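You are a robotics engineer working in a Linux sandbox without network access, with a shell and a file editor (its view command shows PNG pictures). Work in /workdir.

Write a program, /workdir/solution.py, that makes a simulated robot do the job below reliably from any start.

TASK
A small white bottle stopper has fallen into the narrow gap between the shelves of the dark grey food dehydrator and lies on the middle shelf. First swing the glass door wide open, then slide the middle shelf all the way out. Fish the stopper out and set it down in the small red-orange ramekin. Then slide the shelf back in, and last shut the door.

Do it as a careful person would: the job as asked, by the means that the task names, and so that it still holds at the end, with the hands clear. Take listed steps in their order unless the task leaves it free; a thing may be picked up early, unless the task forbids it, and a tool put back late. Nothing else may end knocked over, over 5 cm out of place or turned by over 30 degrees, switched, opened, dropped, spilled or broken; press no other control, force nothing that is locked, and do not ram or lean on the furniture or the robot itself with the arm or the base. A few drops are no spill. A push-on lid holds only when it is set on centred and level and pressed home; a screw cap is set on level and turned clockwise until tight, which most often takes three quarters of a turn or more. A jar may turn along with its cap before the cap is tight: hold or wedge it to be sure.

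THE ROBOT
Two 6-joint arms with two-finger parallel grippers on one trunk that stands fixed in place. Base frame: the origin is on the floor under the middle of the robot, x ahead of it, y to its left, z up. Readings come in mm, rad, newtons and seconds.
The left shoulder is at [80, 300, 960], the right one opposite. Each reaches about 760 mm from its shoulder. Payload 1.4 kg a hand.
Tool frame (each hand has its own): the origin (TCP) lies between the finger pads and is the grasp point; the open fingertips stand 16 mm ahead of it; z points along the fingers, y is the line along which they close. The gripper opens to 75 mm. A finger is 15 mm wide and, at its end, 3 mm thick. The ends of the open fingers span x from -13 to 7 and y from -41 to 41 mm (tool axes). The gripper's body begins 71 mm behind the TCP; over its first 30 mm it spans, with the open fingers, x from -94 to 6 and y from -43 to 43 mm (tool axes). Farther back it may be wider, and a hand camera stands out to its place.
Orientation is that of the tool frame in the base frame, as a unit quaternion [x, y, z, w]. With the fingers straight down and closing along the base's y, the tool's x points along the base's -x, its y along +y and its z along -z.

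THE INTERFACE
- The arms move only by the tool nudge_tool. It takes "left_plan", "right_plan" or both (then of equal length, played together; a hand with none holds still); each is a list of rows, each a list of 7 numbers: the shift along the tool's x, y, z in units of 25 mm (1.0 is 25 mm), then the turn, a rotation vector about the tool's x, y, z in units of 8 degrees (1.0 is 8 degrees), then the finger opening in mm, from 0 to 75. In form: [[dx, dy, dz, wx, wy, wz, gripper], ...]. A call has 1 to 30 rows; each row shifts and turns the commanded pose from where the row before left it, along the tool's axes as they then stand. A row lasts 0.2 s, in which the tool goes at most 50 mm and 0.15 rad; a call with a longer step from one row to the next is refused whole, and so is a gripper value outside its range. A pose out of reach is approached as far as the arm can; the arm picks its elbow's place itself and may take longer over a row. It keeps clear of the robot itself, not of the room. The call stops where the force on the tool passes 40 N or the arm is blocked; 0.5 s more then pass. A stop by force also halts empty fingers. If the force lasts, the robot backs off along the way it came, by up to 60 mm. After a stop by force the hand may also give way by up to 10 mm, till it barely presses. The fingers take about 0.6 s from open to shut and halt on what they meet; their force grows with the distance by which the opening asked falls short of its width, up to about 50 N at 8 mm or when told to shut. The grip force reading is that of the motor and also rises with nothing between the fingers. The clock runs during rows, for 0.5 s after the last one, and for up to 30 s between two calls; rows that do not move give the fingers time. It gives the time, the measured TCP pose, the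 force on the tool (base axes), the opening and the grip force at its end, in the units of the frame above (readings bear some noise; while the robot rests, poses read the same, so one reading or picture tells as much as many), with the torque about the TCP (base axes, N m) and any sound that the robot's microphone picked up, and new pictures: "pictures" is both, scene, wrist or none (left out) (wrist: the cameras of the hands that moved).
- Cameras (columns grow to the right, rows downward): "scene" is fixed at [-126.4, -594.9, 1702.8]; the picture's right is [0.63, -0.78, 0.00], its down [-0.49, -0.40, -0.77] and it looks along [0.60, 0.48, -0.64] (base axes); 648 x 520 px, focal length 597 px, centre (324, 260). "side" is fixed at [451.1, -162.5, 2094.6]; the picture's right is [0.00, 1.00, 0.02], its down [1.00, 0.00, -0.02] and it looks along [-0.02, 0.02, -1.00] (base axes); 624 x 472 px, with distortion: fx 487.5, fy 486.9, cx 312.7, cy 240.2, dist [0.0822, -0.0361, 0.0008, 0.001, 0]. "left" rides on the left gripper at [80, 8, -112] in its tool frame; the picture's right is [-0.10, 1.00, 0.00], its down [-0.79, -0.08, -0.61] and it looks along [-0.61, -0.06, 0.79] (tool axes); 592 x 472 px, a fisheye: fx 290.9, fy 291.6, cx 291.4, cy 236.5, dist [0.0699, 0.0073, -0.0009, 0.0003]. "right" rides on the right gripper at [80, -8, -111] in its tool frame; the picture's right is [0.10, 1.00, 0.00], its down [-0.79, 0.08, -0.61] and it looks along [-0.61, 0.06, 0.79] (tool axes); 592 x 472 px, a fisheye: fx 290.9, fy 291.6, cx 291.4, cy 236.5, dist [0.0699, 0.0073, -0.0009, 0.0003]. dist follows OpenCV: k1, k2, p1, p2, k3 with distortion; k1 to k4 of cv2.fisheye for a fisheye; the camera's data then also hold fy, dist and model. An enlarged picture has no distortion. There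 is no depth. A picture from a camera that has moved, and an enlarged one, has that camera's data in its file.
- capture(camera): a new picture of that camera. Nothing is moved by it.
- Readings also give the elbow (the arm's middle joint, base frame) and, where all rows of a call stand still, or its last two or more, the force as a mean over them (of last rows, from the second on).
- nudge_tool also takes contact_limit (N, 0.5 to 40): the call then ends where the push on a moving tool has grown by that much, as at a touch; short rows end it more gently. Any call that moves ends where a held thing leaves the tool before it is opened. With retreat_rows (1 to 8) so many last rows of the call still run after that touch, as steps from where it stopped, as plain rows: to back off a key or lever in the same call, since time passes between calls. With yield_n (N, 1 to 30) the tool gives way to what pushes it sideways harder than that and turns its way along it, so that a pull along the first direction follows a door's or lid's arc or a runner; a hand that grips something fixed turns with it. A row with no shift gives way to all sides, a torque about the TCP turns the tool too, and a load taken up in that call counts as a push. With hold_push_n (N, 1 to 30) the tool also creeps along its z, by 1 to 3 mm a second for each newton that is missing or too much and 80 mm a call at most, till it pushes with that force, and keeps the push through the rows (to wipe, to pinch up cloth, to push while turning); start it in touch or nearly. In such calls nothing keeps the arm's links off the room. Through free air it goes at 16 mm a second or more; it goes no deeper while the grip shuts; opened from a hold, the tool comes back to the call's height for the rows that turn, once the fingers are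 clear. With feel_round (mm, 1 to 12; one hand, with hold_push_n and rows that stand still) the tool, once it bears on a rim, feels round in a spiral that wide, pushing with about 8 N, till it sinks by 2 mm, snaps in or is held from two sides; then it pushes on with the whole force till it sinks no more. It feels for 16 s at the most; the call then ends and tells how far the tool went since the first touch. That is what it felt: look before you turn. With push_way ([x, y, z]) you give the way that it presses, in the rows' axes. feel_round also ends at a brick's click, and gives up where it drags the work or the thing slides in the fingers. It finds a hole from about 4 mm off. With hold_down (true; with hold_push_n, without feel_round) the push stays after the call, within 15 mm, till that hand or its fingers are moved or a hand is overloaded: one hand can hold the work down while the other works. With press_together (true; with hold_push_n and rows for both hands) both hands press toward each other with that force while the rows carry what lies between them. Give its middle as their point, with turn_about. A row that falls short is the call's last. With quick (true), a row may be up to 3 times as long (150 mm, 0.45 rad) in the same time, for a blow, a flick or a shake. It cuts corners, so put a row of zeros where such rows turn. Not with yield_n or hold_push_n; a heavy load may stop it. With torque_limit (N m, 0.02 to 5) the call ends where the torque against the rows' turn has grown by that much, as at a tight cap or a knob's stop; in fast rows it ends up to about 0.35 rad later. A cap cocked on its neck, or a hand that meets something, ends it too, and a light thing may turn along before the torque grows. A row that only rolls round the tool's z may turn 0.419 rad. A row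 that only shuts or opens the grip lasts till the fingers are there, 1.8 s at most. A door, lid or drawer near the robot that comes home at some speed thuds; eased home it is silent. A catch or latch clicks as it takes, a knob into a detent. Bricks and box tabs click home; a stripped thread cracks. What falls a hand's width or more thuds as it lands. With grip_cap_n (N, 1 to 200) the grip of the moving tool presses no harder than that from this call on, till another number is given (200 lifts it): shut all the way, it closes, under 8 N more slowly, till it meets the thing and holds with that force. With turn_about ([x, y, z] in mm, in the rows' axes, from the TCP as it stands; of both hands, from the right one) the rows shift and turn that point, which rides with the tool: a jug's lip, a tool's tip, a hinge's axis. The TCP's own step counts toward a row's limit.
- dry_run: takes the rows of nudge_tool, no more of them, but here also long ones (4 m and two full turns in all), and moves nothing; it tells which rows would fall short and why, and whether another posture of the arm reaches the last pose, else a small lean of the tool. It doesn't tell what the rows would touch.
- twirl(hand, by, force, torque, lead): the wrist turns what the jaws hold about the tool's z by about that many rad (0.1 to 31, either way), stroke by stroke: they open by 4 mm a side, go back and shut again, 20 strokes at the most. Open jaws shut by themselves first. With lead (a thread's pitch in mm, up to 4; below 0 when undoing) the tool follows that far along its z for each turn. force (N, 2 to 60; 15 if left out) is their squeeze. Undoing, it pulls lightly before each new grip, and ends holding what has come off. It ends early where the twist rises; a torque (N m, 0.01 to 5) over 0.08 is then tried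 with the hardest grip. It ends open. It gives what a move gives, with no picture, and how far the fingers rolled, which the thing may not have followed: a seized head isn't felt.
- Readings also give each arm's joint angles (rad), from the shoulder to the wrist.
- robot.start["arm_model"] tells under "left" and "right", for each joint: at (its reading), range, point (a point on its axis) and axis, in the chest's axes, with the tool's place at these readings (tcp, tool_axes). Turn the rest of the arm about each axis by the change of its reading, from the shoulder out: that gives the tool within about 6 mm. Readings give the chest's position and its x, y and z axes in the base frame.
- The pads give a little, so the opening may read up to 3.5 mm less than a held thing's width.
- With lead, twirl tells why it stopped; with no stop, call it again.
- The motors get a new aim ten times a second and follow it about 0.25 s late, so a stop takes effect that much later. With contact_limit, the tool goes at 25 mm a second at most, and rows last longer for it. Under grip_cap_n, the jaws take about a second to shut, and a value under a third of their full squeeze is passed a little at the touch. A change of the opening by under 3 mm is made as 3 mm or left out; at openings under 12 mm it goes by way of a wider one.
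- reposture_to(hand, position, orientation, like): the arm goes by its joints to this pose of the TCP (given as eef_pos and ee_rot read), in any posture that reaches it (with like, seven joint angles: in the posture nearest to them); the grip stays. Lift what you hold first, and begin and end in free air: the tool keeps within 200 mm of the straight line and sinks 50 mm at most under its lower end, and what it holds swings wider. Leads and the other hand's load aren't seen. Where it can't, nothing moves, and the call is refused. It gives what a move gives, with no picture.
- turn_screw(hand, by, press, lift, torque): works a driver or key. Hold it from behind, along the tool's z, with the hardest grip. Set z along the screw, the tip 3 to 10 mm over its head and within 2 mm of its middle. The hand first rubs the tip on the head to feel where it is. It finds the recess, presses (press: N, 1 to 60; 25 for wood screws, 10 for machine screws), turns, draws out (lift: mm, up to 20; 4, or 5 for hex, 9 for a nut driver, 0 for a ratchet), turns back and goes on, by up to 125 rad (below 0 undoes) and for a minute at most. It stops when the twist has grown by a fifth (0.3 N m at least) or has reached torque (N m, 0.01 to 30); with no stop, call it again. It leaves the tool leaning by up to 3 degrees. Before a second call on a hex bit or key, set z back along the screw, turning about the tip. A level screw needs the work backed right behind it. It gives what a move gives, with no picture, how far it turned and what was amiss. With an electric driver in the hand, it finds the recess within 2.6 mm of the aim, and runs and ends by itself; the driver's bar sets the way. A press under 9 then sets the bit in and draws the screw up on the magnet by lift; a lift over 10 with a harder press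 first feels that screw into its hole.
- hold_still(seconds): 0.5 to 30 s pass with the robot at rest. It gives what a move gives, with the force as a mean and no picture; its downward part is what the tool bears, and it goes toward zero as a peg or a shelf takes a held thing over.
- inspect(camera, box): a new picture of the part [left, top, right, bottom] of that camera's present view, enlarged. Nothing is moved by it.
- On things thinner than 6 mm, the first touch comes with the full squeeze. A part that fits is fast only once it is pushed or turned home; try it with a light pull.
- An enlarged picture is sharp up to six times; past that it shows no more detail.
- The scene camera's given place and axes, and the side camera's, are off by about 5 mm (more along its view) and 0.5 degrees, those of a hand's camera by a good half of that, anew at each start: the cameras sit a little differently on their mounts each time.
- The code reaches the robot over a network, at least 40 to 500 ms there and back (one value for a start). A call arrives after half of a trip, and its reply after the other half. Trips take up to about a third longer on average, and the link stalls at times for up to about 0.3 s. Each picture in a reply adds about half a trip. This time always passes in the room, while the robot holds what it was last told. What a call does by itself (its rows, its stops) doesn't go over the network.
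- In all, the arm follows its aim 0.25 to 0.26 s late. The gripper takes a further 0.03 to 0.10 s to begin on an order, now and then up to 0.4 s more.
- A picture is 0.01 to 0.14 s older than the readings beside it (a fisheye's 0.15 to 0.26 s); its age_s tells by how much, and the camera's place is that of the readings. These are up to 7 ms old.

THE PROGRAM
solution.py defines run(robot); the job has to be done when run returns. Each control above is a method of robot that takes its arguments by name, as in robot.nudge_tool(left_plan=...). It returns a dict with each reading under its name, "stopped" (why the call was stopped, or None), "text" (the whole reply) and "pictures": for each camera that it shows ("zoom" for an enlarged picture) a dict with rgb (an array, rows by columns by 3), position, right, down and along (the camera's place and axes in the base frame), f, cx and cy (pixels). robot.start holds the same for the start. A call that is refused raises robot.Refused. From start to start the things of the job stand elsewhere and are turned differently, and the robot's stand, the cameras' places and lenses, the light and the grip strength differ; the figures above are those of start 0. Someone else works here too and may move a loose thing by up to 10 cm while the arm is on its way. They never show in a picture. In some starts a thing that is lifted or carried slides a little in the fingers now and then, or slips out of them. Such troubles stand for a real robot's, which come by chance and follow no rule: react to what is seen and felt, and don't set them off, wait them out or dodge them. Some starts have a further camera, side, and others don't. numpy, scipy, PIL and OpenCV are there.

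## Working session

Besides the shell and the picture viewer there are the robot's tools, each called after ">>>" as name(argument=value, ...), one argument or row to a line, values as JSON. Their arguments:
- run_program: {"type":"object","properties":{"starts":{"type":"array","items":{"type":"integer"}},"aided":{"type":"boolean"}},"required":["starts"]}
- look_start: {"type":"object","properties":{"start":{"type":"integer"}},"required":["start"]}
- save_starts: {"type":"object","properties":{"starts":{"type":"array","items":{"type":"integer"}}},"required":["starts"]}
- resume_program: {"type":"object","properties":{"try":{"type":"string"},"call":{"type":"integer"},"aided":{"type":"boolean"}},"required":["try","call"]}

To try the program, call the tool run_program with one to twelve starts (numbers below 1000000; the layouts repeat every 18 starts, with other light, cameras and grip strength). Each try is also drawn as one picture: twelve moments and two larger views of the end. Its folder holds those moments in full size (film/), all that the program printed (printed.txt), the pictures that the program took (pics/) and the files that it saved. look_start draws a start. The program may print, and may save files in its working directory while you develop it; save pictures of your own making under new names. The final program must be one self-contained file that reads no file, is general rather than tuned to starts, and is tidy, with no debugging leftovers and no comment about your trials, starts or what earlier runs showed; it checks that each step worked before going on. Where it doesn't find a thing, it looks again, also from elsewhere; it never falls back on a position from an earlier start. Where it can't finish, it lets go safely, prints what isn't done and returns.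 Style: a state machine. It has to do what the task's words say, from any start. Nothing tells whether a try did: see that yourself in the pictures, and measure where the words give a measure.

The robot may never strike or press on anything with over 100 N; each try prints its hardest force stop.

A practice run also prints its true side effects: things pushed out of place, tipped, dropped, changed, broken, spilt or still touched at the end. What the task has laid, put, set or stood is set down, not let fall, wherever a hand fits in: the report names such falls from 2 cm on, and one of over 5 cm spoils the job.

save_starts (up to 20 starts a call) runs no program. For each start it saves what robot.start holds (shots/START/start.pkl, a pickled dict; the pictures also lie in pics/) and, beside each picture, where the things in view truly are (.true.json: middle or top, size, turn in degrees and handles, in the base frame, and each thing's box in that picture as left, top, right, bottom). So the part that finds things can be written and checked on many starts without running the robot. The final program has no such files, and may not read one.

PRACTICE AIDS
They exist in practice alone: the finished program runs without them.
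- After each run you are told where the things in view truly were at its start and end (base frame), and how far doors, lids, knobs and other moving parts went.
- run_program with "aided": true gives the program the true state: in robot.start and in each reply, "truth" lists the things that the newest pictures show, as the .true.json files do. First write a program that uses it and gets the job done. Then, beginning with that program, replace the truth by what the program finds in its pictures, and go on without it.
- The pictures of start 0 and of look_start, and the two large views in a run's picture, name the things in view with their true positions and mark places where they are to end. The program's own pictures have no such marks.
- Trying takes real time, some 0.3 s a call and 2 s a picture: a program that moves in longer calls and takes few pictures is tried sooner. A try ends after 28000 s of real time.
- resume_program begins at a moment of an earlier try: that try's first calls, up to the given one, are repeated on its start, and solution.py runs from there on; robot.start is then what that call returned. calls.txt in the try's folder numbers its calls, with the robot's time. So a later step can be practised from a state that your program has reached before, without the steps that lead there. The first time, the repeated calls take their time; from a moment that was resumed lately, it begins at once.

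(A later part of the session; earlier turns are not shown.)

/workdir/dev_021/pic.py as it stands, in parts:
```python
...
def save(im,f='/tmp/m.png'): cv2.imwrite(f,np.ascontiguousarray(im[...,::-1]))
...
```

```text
truly, parts that move: dehydrator door turns from 0 (shut) to 110 (open) degrees: 0 at the start, 0 to 108.3 on the way, -0 at the end; middle drying tray slides from 0 (shut) to 180 (open) mm: 0 at the start, 0 to 180 on the way, 0 at the end; bowl cabinet drawer slides from 0 (shut) to 400 (open) mm: 0 at the start, 0 to 0 on the way, 0 at the end; linen chest top drawer slides from 0 (shut) to 400 (open) mm: 0 at the start, 0 to 0 on the way, 0 at the end; frother start key slides from 0 (shut) to 3 (open) mm: -0 at the start, -0 to -0 on the way, -0 at the end; linen chest second drawer slides from 0 (shut) to 400 (open) mm: -0 at the start, -0 to -0 on the way, -0 at the end; bottom drying tray slides from 0 (shut) to 180 (open) mm: 0 at the start, 0 to 0 on the way, 0 at the end; dehydrator power key slides from 0 (shut) to 3 (open) mm: -0 at the start, -0 to -0 on the way, -0 at the end
The job is done.

start 805618: the program ran to its end; ended at 197 s after 127 calls; force stops 0; side effects: none; picture: runs/032_start805618/film.png
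truly, at the start (base frame, mm): dehydrator door middle [586.0, -24.0, 1034.0], turned to 0.0 degrees (shut 0.0, open 110.0); middle drying tray middle [711.0, -20.0, 1024.0], slid to 0.0 (shut 0.0, open 180.0); bottle stopper middle [647.0, -20.0, 1038.0], turned 90.0 degrees; ramekin middle [791.0, -356.0, 935.0], turned 76.0 degrees; apple ring middle [506.0, -326.0, 928.0], turned -90.0 degrees; apple ring middle [506.0, -254.0, 928.0], turned -90.0 degrees; blue fruit board middle [542.0, -290.0, 919.0], turned -90.0 degrees; apple ring middle [578.0, -326.0, 928.0], turned -90.0 degrees; apple ring middle [578.0, -254.0, 928.0], turned -90.0 degrees; linen chest top drawer middle [607.0, 296.0, 768.0], slid to 0.0 (shut 0.0, open 400.0); bowl cabinet drawer middle [608.0, -221.0, 769.0], slid to 0.0 (shut 0.0, open 400.0); popcorn bowl middle [642.0, 310.0, 960.0], turned -90.0 degrees; smoothie glass middle [480.0, 630.0, 979.0], turned 90.0 degrees; linen chest second drawer middle [607.0, 296.0, 603.0], slid to -0.0 (shut 0.0, open 400.0); strawberry middle [-19.0, -594.0, 934.0], turned 46.0 degrees
truly, at the end (base frame, mm): dehydrator door middle [586.0, -24.0, 1034.0], turned to -0.0 degrees (shut 0.0, open 110.0); middle drying tray middle [711.0, -20.0, 1024.0], slid to 0.0 (shut 0.0, open 180.0); bottle stopper middle [790.0, -362.0, 933.0], turned 60.0 degrees; ramekin middle [791.0, -356.0, 935.0], turned 76.0 degrees; apple ring middle [506.0, -254.0, 928.0], turned -90.0 degrees; apple ring middle [506.0, -326.0, 928.0], turned -90.0 degrees; blue fruit board middle [542.0, -290.0, 919.0], turned -90.0 degrees; apple ring middle [578.0, -254.0, 928.0], turned -90.0 degrees; apple ring middle [578.0, -326.0, 928.0], turned -90.0 degrees;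 dehydrator power key middle [589.0, 30.0, 1171.0], slid to -0.0 (shut 0.0, open 3.0); top drying tray middle [711.0, -20.0, 1084.0], slid to 0.0 (shut 0.0, open 180.0); smoothie glass middle [480.0, 630.0, 979.0], turned 90.0 degrees; bottom drying tray middle [711.0, -20.0, 964.0], slid to 0.0 (shut 0.0, open 180.0); bowl cabinet drawer middle [608.0, -221.0, 769.0], slid to 0.0 (shut 0.0, open 400.0); food dehydrator middle [742.0, -20.0, 1056.0], turned -90.0 degrees; popcorn bowl middle [642.0, 310.0, 960.0], turned -90.0 degrees
truly, parts that move: dehydrator door turns from 0 (shut) to 110 (open) degrees: 0 at the start, 0 to 110 on the way, -0 at the end; middle drying tray slides from 0 (shut) to 180 (open) mm: 0 at the start, 0 to 180 on the way, 0 at the end; linen chest top drawer slides from 0 (shut) to 400 (open) mm: 0 at the start, 0 to 0 on the way, 0 at the end; bowl cabinet drawer slides from 0 (shut) to 400 (open) mm: 0 at the start, 0 to 0 on the way, 0 at the end; linen chest second drawer slides from 0 (shut) to 400 (open) mm: -0 at the start, -0 to -0 on the way, -0 at the end; dehydrator power key slides from 0 (shut) to 3 (open) mm: -0 at the start, -0 to -0 on the way, -0 at the end; top drying tray slides from 0 (shut) to 180 (open) mm: 0 at the start, 0 to 0 on the way, 0 at the end; bottom drying tray slides from 0 (shut) to 180 (open) mm: 0 at the start, 0 to 0 on the way, 0 at the end
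The job is done.

start 916321: the program ran to its end; ended at 204 s after 130 calls; force stops 0; side effects: none; picture: runs/032_start916321/film.png
truly, at the start (base frame, mm): dehydrator door middle [636.0, -24.0, 1034.0], turned to 0.0 degrees (shut 0.0, open 110.0); middle drying tray middle [761.0, -20.0, 1024.0], slid to 0.0 (shut 0.0, open 180.0); bottle stopper middle [697.0, -20.0, 1038.0], turned 90.0 degrees; ramekin middle [815.0, -399.0, 935.0], turned 162.0 degrees; apple ring middle [556.0, -326.0, 928.0], turned -90.0 degrees; apple ring middle [556.0, -254.0, 928.0], turned -90.0 degrees; blue fruit board middle [592.0, -290.0, 919.0], turned -90.0 degrees; apple ring middle [628.0, -326.0, 928.0], turned -90.0 degrees; apple ring middle [628.0, -254.0, 928.0], turned -90.0 degrees; linen chest top drawer middle [657.0, 296.0, 768.0], slid to 0.0 (shut 0.0, open 400.0); bowl cabinet drawer middle [658.0, -221.0, 769.0], slid to 0.0 (shut 0.0, open 400.0); popcorn bowl middle [692.0, 310.0, 960.0], turned -90.0 degrees; smoothie glass middle [530.0, 630.0, 979.0], turned 90.0 degrees; linen chest second drawer middle [657.0, 296.0, 603.0], slid to -0.0 (shut 0.0, open 400.0); kernel measuring cup middle [792.0, 170.0, 942.0], turned -90.0 degrees; frother start key middle [730.0, 590.0, 938.0], slid to -0.0 (shut 0.0, open 3.0)
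truly, at the end (base frame, mm): dehydrator door middle [636.0, -24.0, 1034.0], turned to -0.0 degrees (shut 0.0, open 110.0); middle drying tray middle [761.0, -20.0, 1024.0], slid to 0.1 (shut 0.0, open 180.0); bottle stopper middle [816.0, -390.0, 933.0], turned 48.0 degrees; ramekin middle [815.0, -399.0, 935.0], turned 161.0 degrees; apple ring middle [556.0, -254.0, 928.0], turned -90.0 degrees; apple ring middle [556.0, -326.0, 928.0], turned -90.0 degrees; blue fruit board middle [592.0, -290.0, 919.0], turned -90.0 degrees; apple ring middle [628.0, -254.0, 928.0], turned -90.0 degrees; apple ring middle [628.0, -326.0, 928.0], turned -90.0 degrees; dehydrator power key middle [639.0, 30.0, 1171.0], slid to -0.0 (shut 0.0, open 3.0); top drying tray middle [761.0, -20.0, 1084.0], slid to 0.0 (shut 0.0, open 180.0); bottom drying tray middle [761.0, -20.0, 964.0], slid to 0.0 (shut 0.0, open 180.0); bowl cabinet drawer middle [658.0, -221.0, 769.0], slid to 0.0 (shut 0.0, open 400.0); food dehydrator middle [792.0, -20.0, 1056.0], turned -90.0 degrees; smoothie glass middle [530.0, 630.0, 979.0], turned 90.0 degrees
truly, parts that move: dehydrator door turns from 0 (shut) to 110 (open) degrees: 0 at the start, 0 to 110 on the way, -0 at the end; middle drying tray slides from 0 (shut) to 180 (open) mm: 0 at the start, 0 to 180 on the way, 0.1 at the end; linen chest top drawer slides from 0 (shut) to 400 (open) mm: 0 at the start, 0 to 0 on the way, 0 at the end; bowl cabinet drawer slides from 0 (shut) to 400 (open) mm: 0 at the start, 0 to 0 on the way, 0 at the end; linen chest second drawer slides from 0 (shut) to 400 (open) mm: -0 at the start, -0 to -0 on the way, -0 at the end; frother start key slides from 0 (shut) to 3 (open) mm: -0 at the start, -0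 to -0 on the way, -0 at the end; dehydrator power key slides from 0 (shut) to 3 (open) mm: -0 at the start, -0 to -0 on the way, -0 at the end; stand mixer beater turns from 0 (shut) to 180 (open) degrees: 0 at the start, 0 to 0 on the way, 0 at the end
The job is done.

start 27724: the program ran to its end; ended at 219 s after 128 calls; force stops 0; side effects: none; picture: runs/032_start27724/film.png
truly, at the start (base frame, mm): dehydrator door middle [636.0, -74.0, 1034.0], turned to 0.0 degrees (shut 0.0, open 110.0); middle drying tray middle [761.0, -70.0, 1024.0], slid to 0.0 (shut 0.0, open 180.0); bottle stopper middle [697.0, -70.0, 1038.0], turned 90.0 degrees; ramekin middle [795.0, -441.0, 935.0], turned 116.0 degrees; apple ring middle [556.0, -304.0, 928.0], turned -90.0 degrees; apple ring middle [556.0, -376.0, 928.0], turned -90.0 degrees; blue fruit board middle [592.0, -340.0, 919.0], turned -90.0 degrees; apple ring middle [628.0, -304.0, 928.0], turned -90.0 degrees; apple ring middle [628.0, -376.0, 928.0], turned -90.0 degrees; bowl cabinet drawer middle [658.0, -271.0, 769.0], slid to 0.0 (shut 0.0, open 400.0); linen chest top drawer middle [657.0, 246.0, 768.0], slid to 0.0 (shut 0.0, open 400.0); popcorn bowl middle [692.0, 260.0, 960.0], turned -90.0 degrees; smoothie glass middle [530.0, 580.0, 979.0], turned 90.0 degrees; linen chest second drawer middle [657.0, 246.0, 603.0], slid to -0.0 (shut 0.0, open 400.0); frother start key middle [730.0, 540.0, 938.0], slid to -0.0 (shut 0.0, open 3.0); bottom drying tray middle [761.0, -70.0, 964.0], slid to 0.0 (shut 0.0, open 180.0)
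truly, at the end (base frame, mm): dehydrator door middle [636.0, -74.0, 1034.0], turned to 0.0 degrees (shut 0.0, open 110.0); middle drying tray middle [761.0, -70.0, 1024.0], slid to 0.0 (shut 0.0, open 180.0); bottle stopper middle [800.0, -448.0, 933.0], turned 66.0 degrees; ramekin middle [795.0, -441.0, 935.0], turned 117.0 degrees; apple ring middle [556.0, -304.0, 928.0], turned -90.0 degrees; apple ring middle [556.0, -376.0, 928.0], turned -90.0 degrees; blue fruit board middle [592.0, -340.0, 919.0], turned -90.0 degrees; apple ring middle [628.0, -304.0, 928.0], turned -90.0 degrees; apple ring middle [628.0, -376.0, 928.0], turned -90.0 degrees; dehydrator power key middle [639.0, -20.0, 1171.0], slid to -0.0 (shut 0.0, open 3.0); top drying tray middle [761.0, -70.0, 1084.0], slid to 0.0 (shut 0.0, open 180.0); bottom drying tray middle [761.0, -70.0, 964.0], slid to 0.0 (shut 0.0, open 180.0); bowl cabinet drawer middle [658.0, -271.0, 769.0], slid to 0.0 (shut 0.0, open 400.0); smoothie glass middle [530.0, 580.0, 979.0], turned 90.0 degrees; food dehydrator middle [792.0, -70.0, 1056.0], turned -90.0 degrees
truly, parts that move: dehydrator door turns from 0 (shut) to 110 (open) degrees: 0 at the start, 0 to 110 on the way, 0 at the end; middle drying tray slides from 0 (shut) to 180 (open) mm: 0 at the start, 0 to 180 on the way, 0 at the end; bowl cabinet drawer slides from 0 (shut) to 400 (open) mm: 0 at the start, 0 to 0 on the way, 0 at the end; linen chest top drawer slides from 0 (shut) to 400 (open) mm: 0 at the start, 0 to 0 on the way, 0 at the end; linen chest second drawer slides from 0 (shut) to 400 (open) mm: -0 at the start, -0 to -0 on the way, -0 at the end; frother start key slides from 0 (shut) to 3 (open) mm: -0 at the start, -0 to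 -0 on the way, -0 at the end; bottom drying tray slides from 0 (shut) to 180 (open) mm: 0 at the start, 0 to 0 on the way, 0 at the end; dehydrator power key slides from 0 (shut) to 3 (open) mm: -0 at the start, -0 to -0 on the way, -0 at the end
The job is done.

start 138427: the program ran to its end; ended at 213 s after 127 calls; force stops 0; side effects: none; picture: runs/032_start138427/film.png
truly, at the start (base frame, mm): dehydrator door middle [586.0, -24.0, 1034.0], turned to 0.0 degrees (shut 0.0, open 110.0); middle drying tray middle [711.0, -20.0, 1024.0], slid to 0.0 (shut 0.0, open 180.0); bottle stopper middle [647.0, -20.0, 1038.0], turned 90.0 degrees; ramekin middle [718.0, -327.0, 935.0], turned -136.0 degrees; apple ring middle [506.0, -326.0, 928.0], turned -90.0 degrees; apple ring middle [506.0, -254.0, 928.0], turned -90.0 degrees; blue fruit board middle [542.0, -290.0, 919.0], turned -90.0 degrees; apple ring middle [578.0, -326.0, 928.0], turned -90.0 degrees; apple ring middle [578.0, -254.0, 928.0], turned -90.0 degrees; linen chest top drawer middle [607.0, 296.0, 768.0], slid to 0.0 (shut 0.0, open 400.0); bowl cabinet drawer middle [608.0, -221.0, 769.0], slid to 0.0 (shut 0.0, open 400.0); popcorn bowl middle [642.0, 310.0, 960.0], turned -90.0 degrees; smoothie glass middle [480.0, 630.0, 979.0], turned 90.0 degrees; linen chest second drawer middle [607.0, 296.0, 603.0], slid to -0.0 (shut 0.0, open 400.0)
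truly, at the end (base frame, mm): dehydrator door middle [586.0, -24.0, 1034.0], turned to -0.0 degrees (shut 0.0, open 110.0); middle drying tray middle [711.0, -20.0, 1024.0], slid to 0.0 (shut 0.0, open 180.0); bottle stopper middle [726.0, -329.0, 933.0], turned 47.0 degrees; ramekin middle [718.0, -327.0, 935.0], turned -136.0 degrees; apple ring middle [506.0, -254.0, 928.0], turned -90.0 degrees; apple ring middle [506.0, -326.0, 928.0], turned -90.0 degrees; blue fruit board middle [542.0, -290.0, 919.0], turned -90.0 degrees; apple ring middle [578.0, -254.0, 928.0], turned -90.0 degrees; apple ring middle [578.0, -326.0, 928.0], turned -90.0 degrees; dehydrator power key middle [589.0, 30.0, 1171.0], slid to -0.0 (shut 0.0, open 3.0); top drying tray middle [711.0, -20.0, 1084.0], slid to 0.0 (shut 0.0, open 180.0); bottom drying tray middle [711.0, -20.0, 964.0], slid to 0.0 (shut 0.0, open 180.0); smoothie glass middle [480.0, 630.0, 979.0], turned 90.0 degrees; bowl cabinet drawer middle [608.0, -221.0, 769.0], slid to 0.0 (shut 0.0, open 400.0); food dehydrator middle [742.0, -20.0, 1056.0], turned -90.0 degrees; popcorn bowl middle [642.0, 310.0, 960.0], turned -90.0 degrees
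truly, parts that move: dehydrator door turns from 0 (shut) to 110 (open) degrees: 0 at the start, 0 to 110 on the way, -0 at the end; middle drying tray slides from 0 (shut) to 180 (open) mm: 0 at the start, 0 to 180 on the way, 0 at the end; linen chest top drawer slides from 0 (shut) to 400 (open) mm: 0 at the start, 0 to 0 on the way, 0 at the end; bowl cabinet drawer slides from 0 (shut) to 400 (open) mm: 0 at the start, 0 to 0 on the way, 0 at the end; linen chest second drawer slides from 0 (shut) to 400 (open) mm: -0 at the start, -0 to -0 on the way, -0 at the end; dehydrator power key slides from 0 (shut) to 3 (open) mm: -0 at the start, -0 to -0 on the way, -0 at the end; stand mixer beater turns from 0 (shut) to 180 (open) degrees: 0 at the start, 0 to 0 on the way, 0 at the end; top drying tray slides from 0 (shut) to 180 (open) mm: 0 at the start, 0 to 0 on the way, 0 at the end
The job is done.

start 249130: the program ran to its end; ended at 193 s after 126 calls; force stops 0; side effects: none; picture: runs/032_start249130/film.png
truly, at the start (base frame, mm): dehydrator door middle [586.0, -24.0, 1034.0], turned to 0.0 degrees (shut 0.0, open 110.0); middle drying tray middle [711.0, -20.0, 1024.0], slid to 0.0 (shut 0.0, open 180.0); bottle stopper middle [647.0, -20.0, 1038.0], turned 90.0 degrees; ramekin middle [791.0, -356.0, 935.0], turned 76.0 degrees; apple ring middle [506.0, -326.0, 928.0], turned -90.0 degrees; apple ring middle [506.0, -254.0, 928.0], turned -90.0 degrees; blue fruit board middle [542.0, -290.0, 919.0], turned -90.0 degrees; apple ring middle [578.0, -326.0, 928.0], turned -90.0 degrees; apple ring middle [578.0, -254.0, 928.0], turned -90.0 degrees; linen chest top drawer middle [607.0, 296.0, 768.0], slid to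 0.0 (shut 0.0, open 400.0); bowl cabinet drawer middle [608.0, -221.0, 769.0], slid to 0.0 (shut 0.0, open 400.0); popcorn bowl middle [642.0, 310.0, 960.0], turned -90.0 degrees; smoothie glass middle [480.0, 630.0, 979.0], turned 90.0 degrees; linen chest second drawer middle [607.0, 296.0, 603.0], slid to -0.0 (shut 0.0, open 400.0); strawberry middle [-19.0, -594.0, 934.0], turned 46.0 degrees
truly, at the end (base frame, mm): dehydrator door middle [586.0, -24.0, 1034.0], turned to -0.0 degrees (shut 0.0, open 110.0); middle drying tray middle [711.0, -20.0, 1024.0], slid to 0.1 (shut 0.0, open 180.0); bottle stopper middle [798.0, -368.0, 933.0], turned 10.0 degrees; ramekin middle [791.0, -356.0, 935.0], turned 76.0 degrees; apple ring middle [506.0, -254.0, 928.0], turned -90.0 degrees; apple ring middle [506.0, -326.0, 928.0], turned -90.0 degrees; blue fruit board middle [542.0, -290.0, 919.0], turned -90.0 degrees; apple ring middle [578.0, -254.0, 928.0], turned -90.0 degrees; apple ring middle [578.0, -326.0, 928.0], turned -90.0 degrees; dehydrator power key middle [589.0, 30.0, 1171.0], slid to -0.0 (shut 0.0, open 3.0); top drying tray middle [711.0, -20.0, 1084.0], slid to 0.0 (shut 0.0, open 180.0); smoothie glass middle [480.0, 630.0, 979.0], turned 90.0 degrees; bottom drying tray middle [711.0, -20.0, 964.0], slid to 0.0 (shut 0.0, open 180.0); bowl cabinet drawer middle [608.0, -221.0, 769.0], slid to 0.0 (shut 0.0, open 400.0); food dehydrator middle [742.0, -20.0, 1056.0], turned -90.0 degrees; popcorn bowl middle [642.0, 310.0, 960.0], turned -90.0 degrees
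truly, parts that move: dehydrator door turns from 0 (shut) to 110 (open) degrees: 0 at the start, 0 to 110 on the way, -0 at the end; middle drying tray slides from 0 (shut) to 180 (open) mm: 0 at the start, 0 to 180 on the way, 0.1 at the end; linen chest top drawer slides from 0 (shut) to 400 (open) mm: 0 at the start, 0 to 0 on the way, 0 at the end; bowl cabinet drawer slides from 0 (shut) to 400 (open) mm: 0 at the start, 0 to 0 on the way, 0 at the end; linen chest second drawer slides from 0 (shut) to 400 (open) mm: -0 at the start, -0 to -0 on the way, -0 at the end; dehydrator power key slides from 0 (shut) to 3 (open) mm: -0 at the start, -0 to -0 on the way, -0 at the end; top drying tray slides from 0 (shut) to 180 (open) mm: 0 at the start, 0 to 0 on the way, 0 at the end; bottom drying tray slides from 0 (shut) to 180 (open) mm: 0 at the start, 0 to 0 on the way, 0 at the end
The job is done.
```

```bash
cd /workdir && md5sum solution.py dev/final_032.py && ls -d runs/032_* | wc -l && for d in runs/032_*; do echo "$d: $(cat $d/printed.txt | tr '\n' '|')"; done; ls runs/032_start249130 runs/032_start249130/pics | head -60; grep -ilE "thud|crack" runs/032_*/calls.txt
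```

```text
ff6d07a37ffec2a626e26ff66e388fcc  solution.py
ff6d07a37ffec2a626e26ff66e388fcc  dev/final_032.py
12
runs/032_start137701: The job is done.|
runs/032_start138427: The job is done.|
runs/032_start248402: The job is done.|
runs/032_start249130: The job is done.|
runs/032_start27724: The job is done.|
runs/032_start359103: The job is done.|
runs/032_start461806: The job is done.|
runs/032_start572509: The job is done.|
runs/032_start683212: The job is done.|
runs/032_start794915: The job is done.|
runs/032_start805618: The job is done.|
runs/032_start916321: The job is done.|
runs/032_start249130:
calls.txt
film
film.png
pics
printed.txt
solution.py

runs/032_start249130/pics:
000_left.json
000_left.png
000_right.json
000_right.png
000_scene.json
000_scene.png
000_side.json
000_side.png
001_scene.json
001_scene.png
002_side.json
002_side.png
003_left.json
003_left.png
004_right.json
004_right.png
012_right.json
012_right.png
015_right.json
015_right.png
027_right.json
027_right.png
033_right.json
033_right.png
037_right.json
037_right.png
040_right.json
040_right.png
062_right.json
062_right.png
065_right.json
065_right.png
070_right.json
070_right.png
075_right.json
075_right.png
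083_right.json
083_right.png
088_right.json
088_right.png
093_right.json
093_right.png
103_right.json
103_right.png
108_right.json
108_right.png
112_right.json
112_right.png
115_right.json
115_right.png
131_right.json
```

View /workdir/runs/032_start249130/film.png

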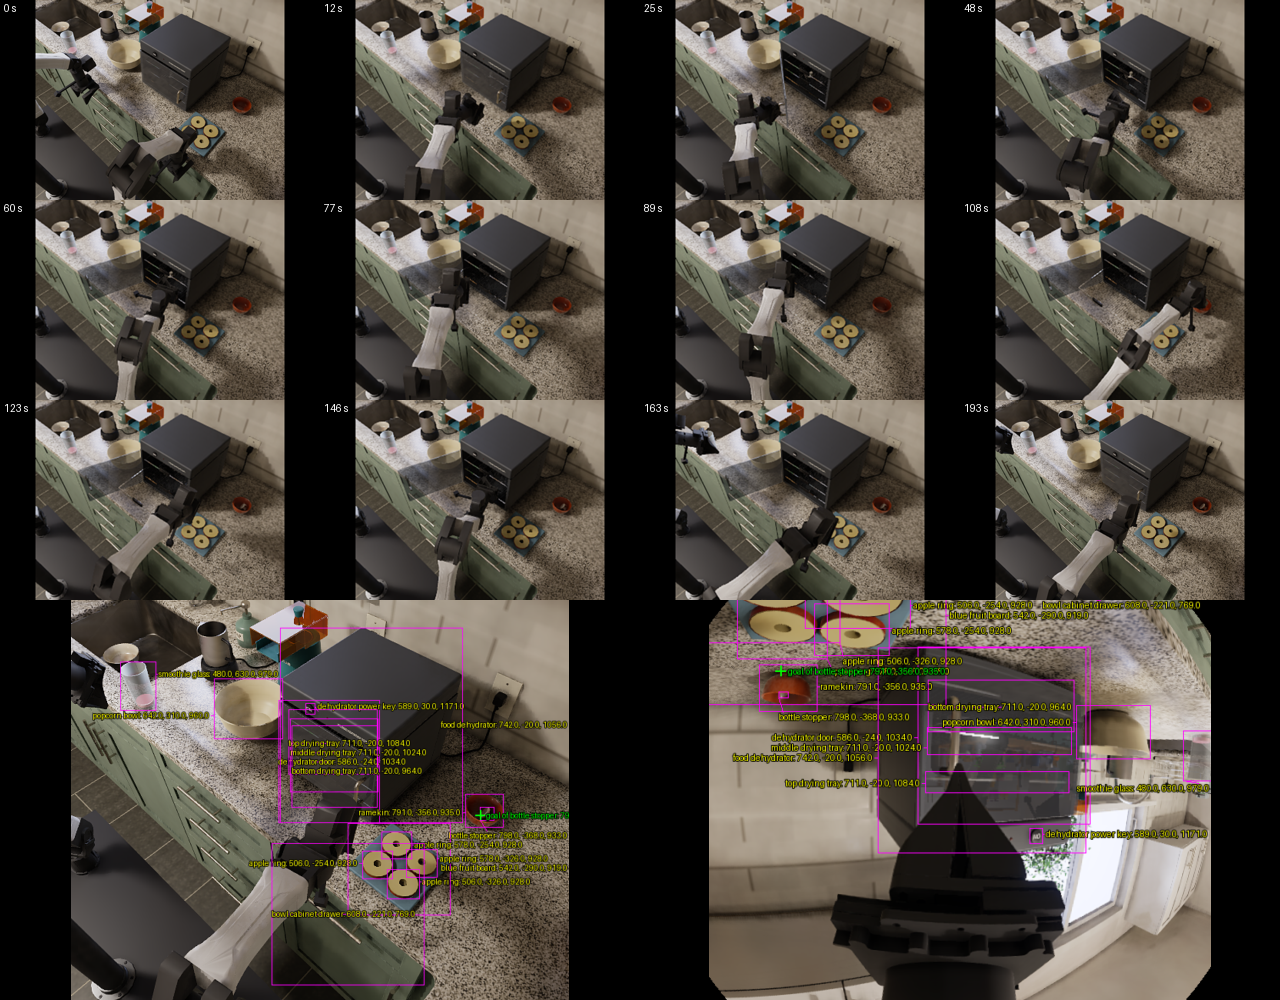

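```bash
cd /workdir && ls runs/032_start249130/film && python3 - <<'E'
import glob
from PIL import Image, ImageDraw
tiles=[]
for d in sorted(glob.glob('runs/032_start*')):
    fs=sorted(glob.glob(d+'/film/*.png'))+sorted(glob.glob(d+'/film/*.jpg'))
    fs=[f for f in fs if 'end' not in f.split('/')[-1]] or fs
    im=Image.open(fs[-1]).convert('RGB').resize((486,390))
    ImageDraw.Draw(im).text((4,4),d.split('start')[1]+' '+fs[-1].split('/')[-1],fill=(255,255,0))
    tiles.append(im)
M=Image.new('RGB',(486*4,390*3))
for i,t in enumerate(tiles): M.paste(t,(486*(i%4),390*(i//4)))
M.save('/tmp/ends032.png')
E
for d in runs/032_*; do cmp -s $d/solution.py solution.py && echo -n "same " || echo -n "DIFF "; done; echo; tail -5 runs/032_start249130/calls.txt | cut -c1-300
```

```text
00_0s.png
01_12s.png
02_25s.png
03_48s.png
04_60s.png
05_77s.png
06_89s.png
07_108s.png
08_123s.png
09_146s.png
10_163s.png
11_193s.png
same same same same same same same same same same same same 
122 185.5 s nudge_tool
123 189.1 s nudge_tool
124 191.0 s nudge_tool
125 192.5 s hold_still
126 192.6 s capture
```

View /tmp/ends032.png

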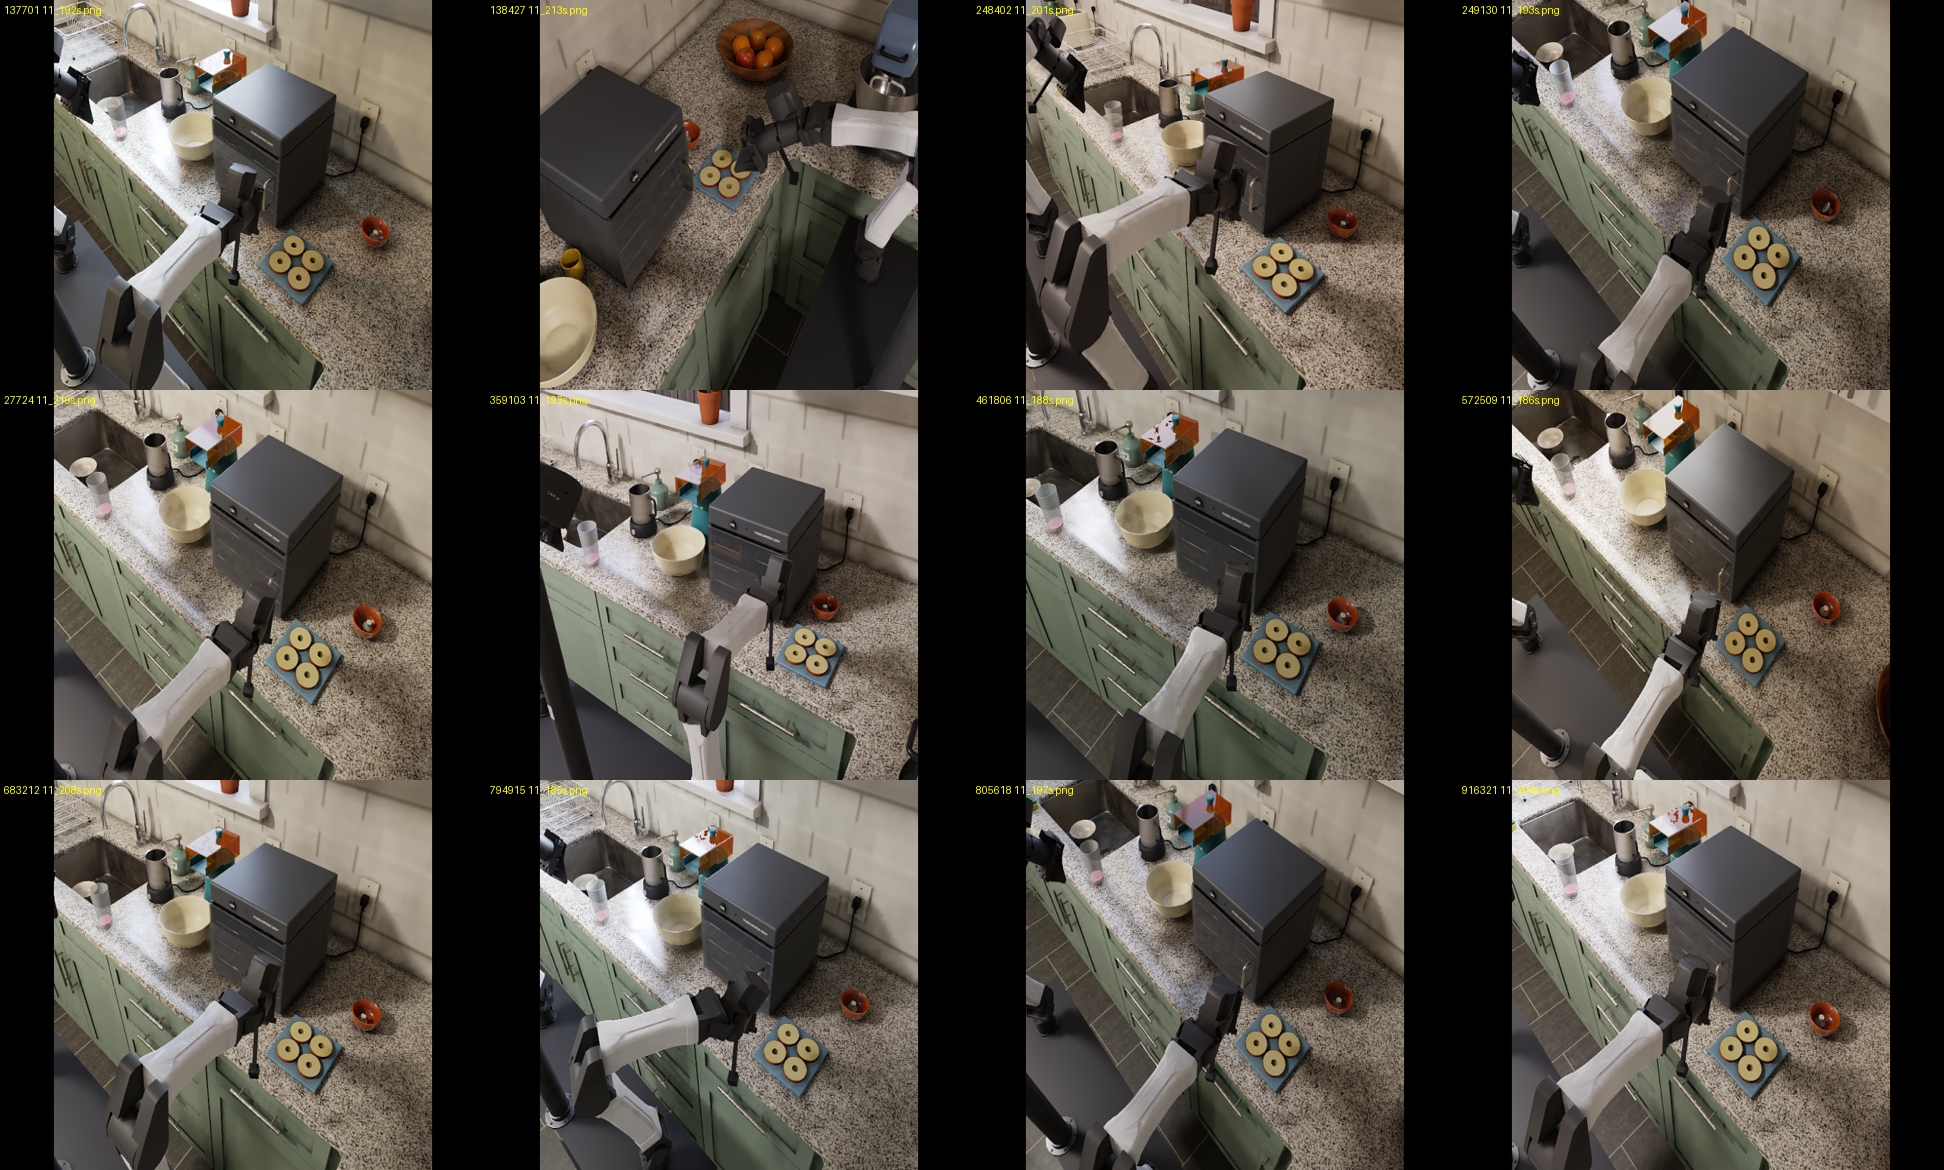

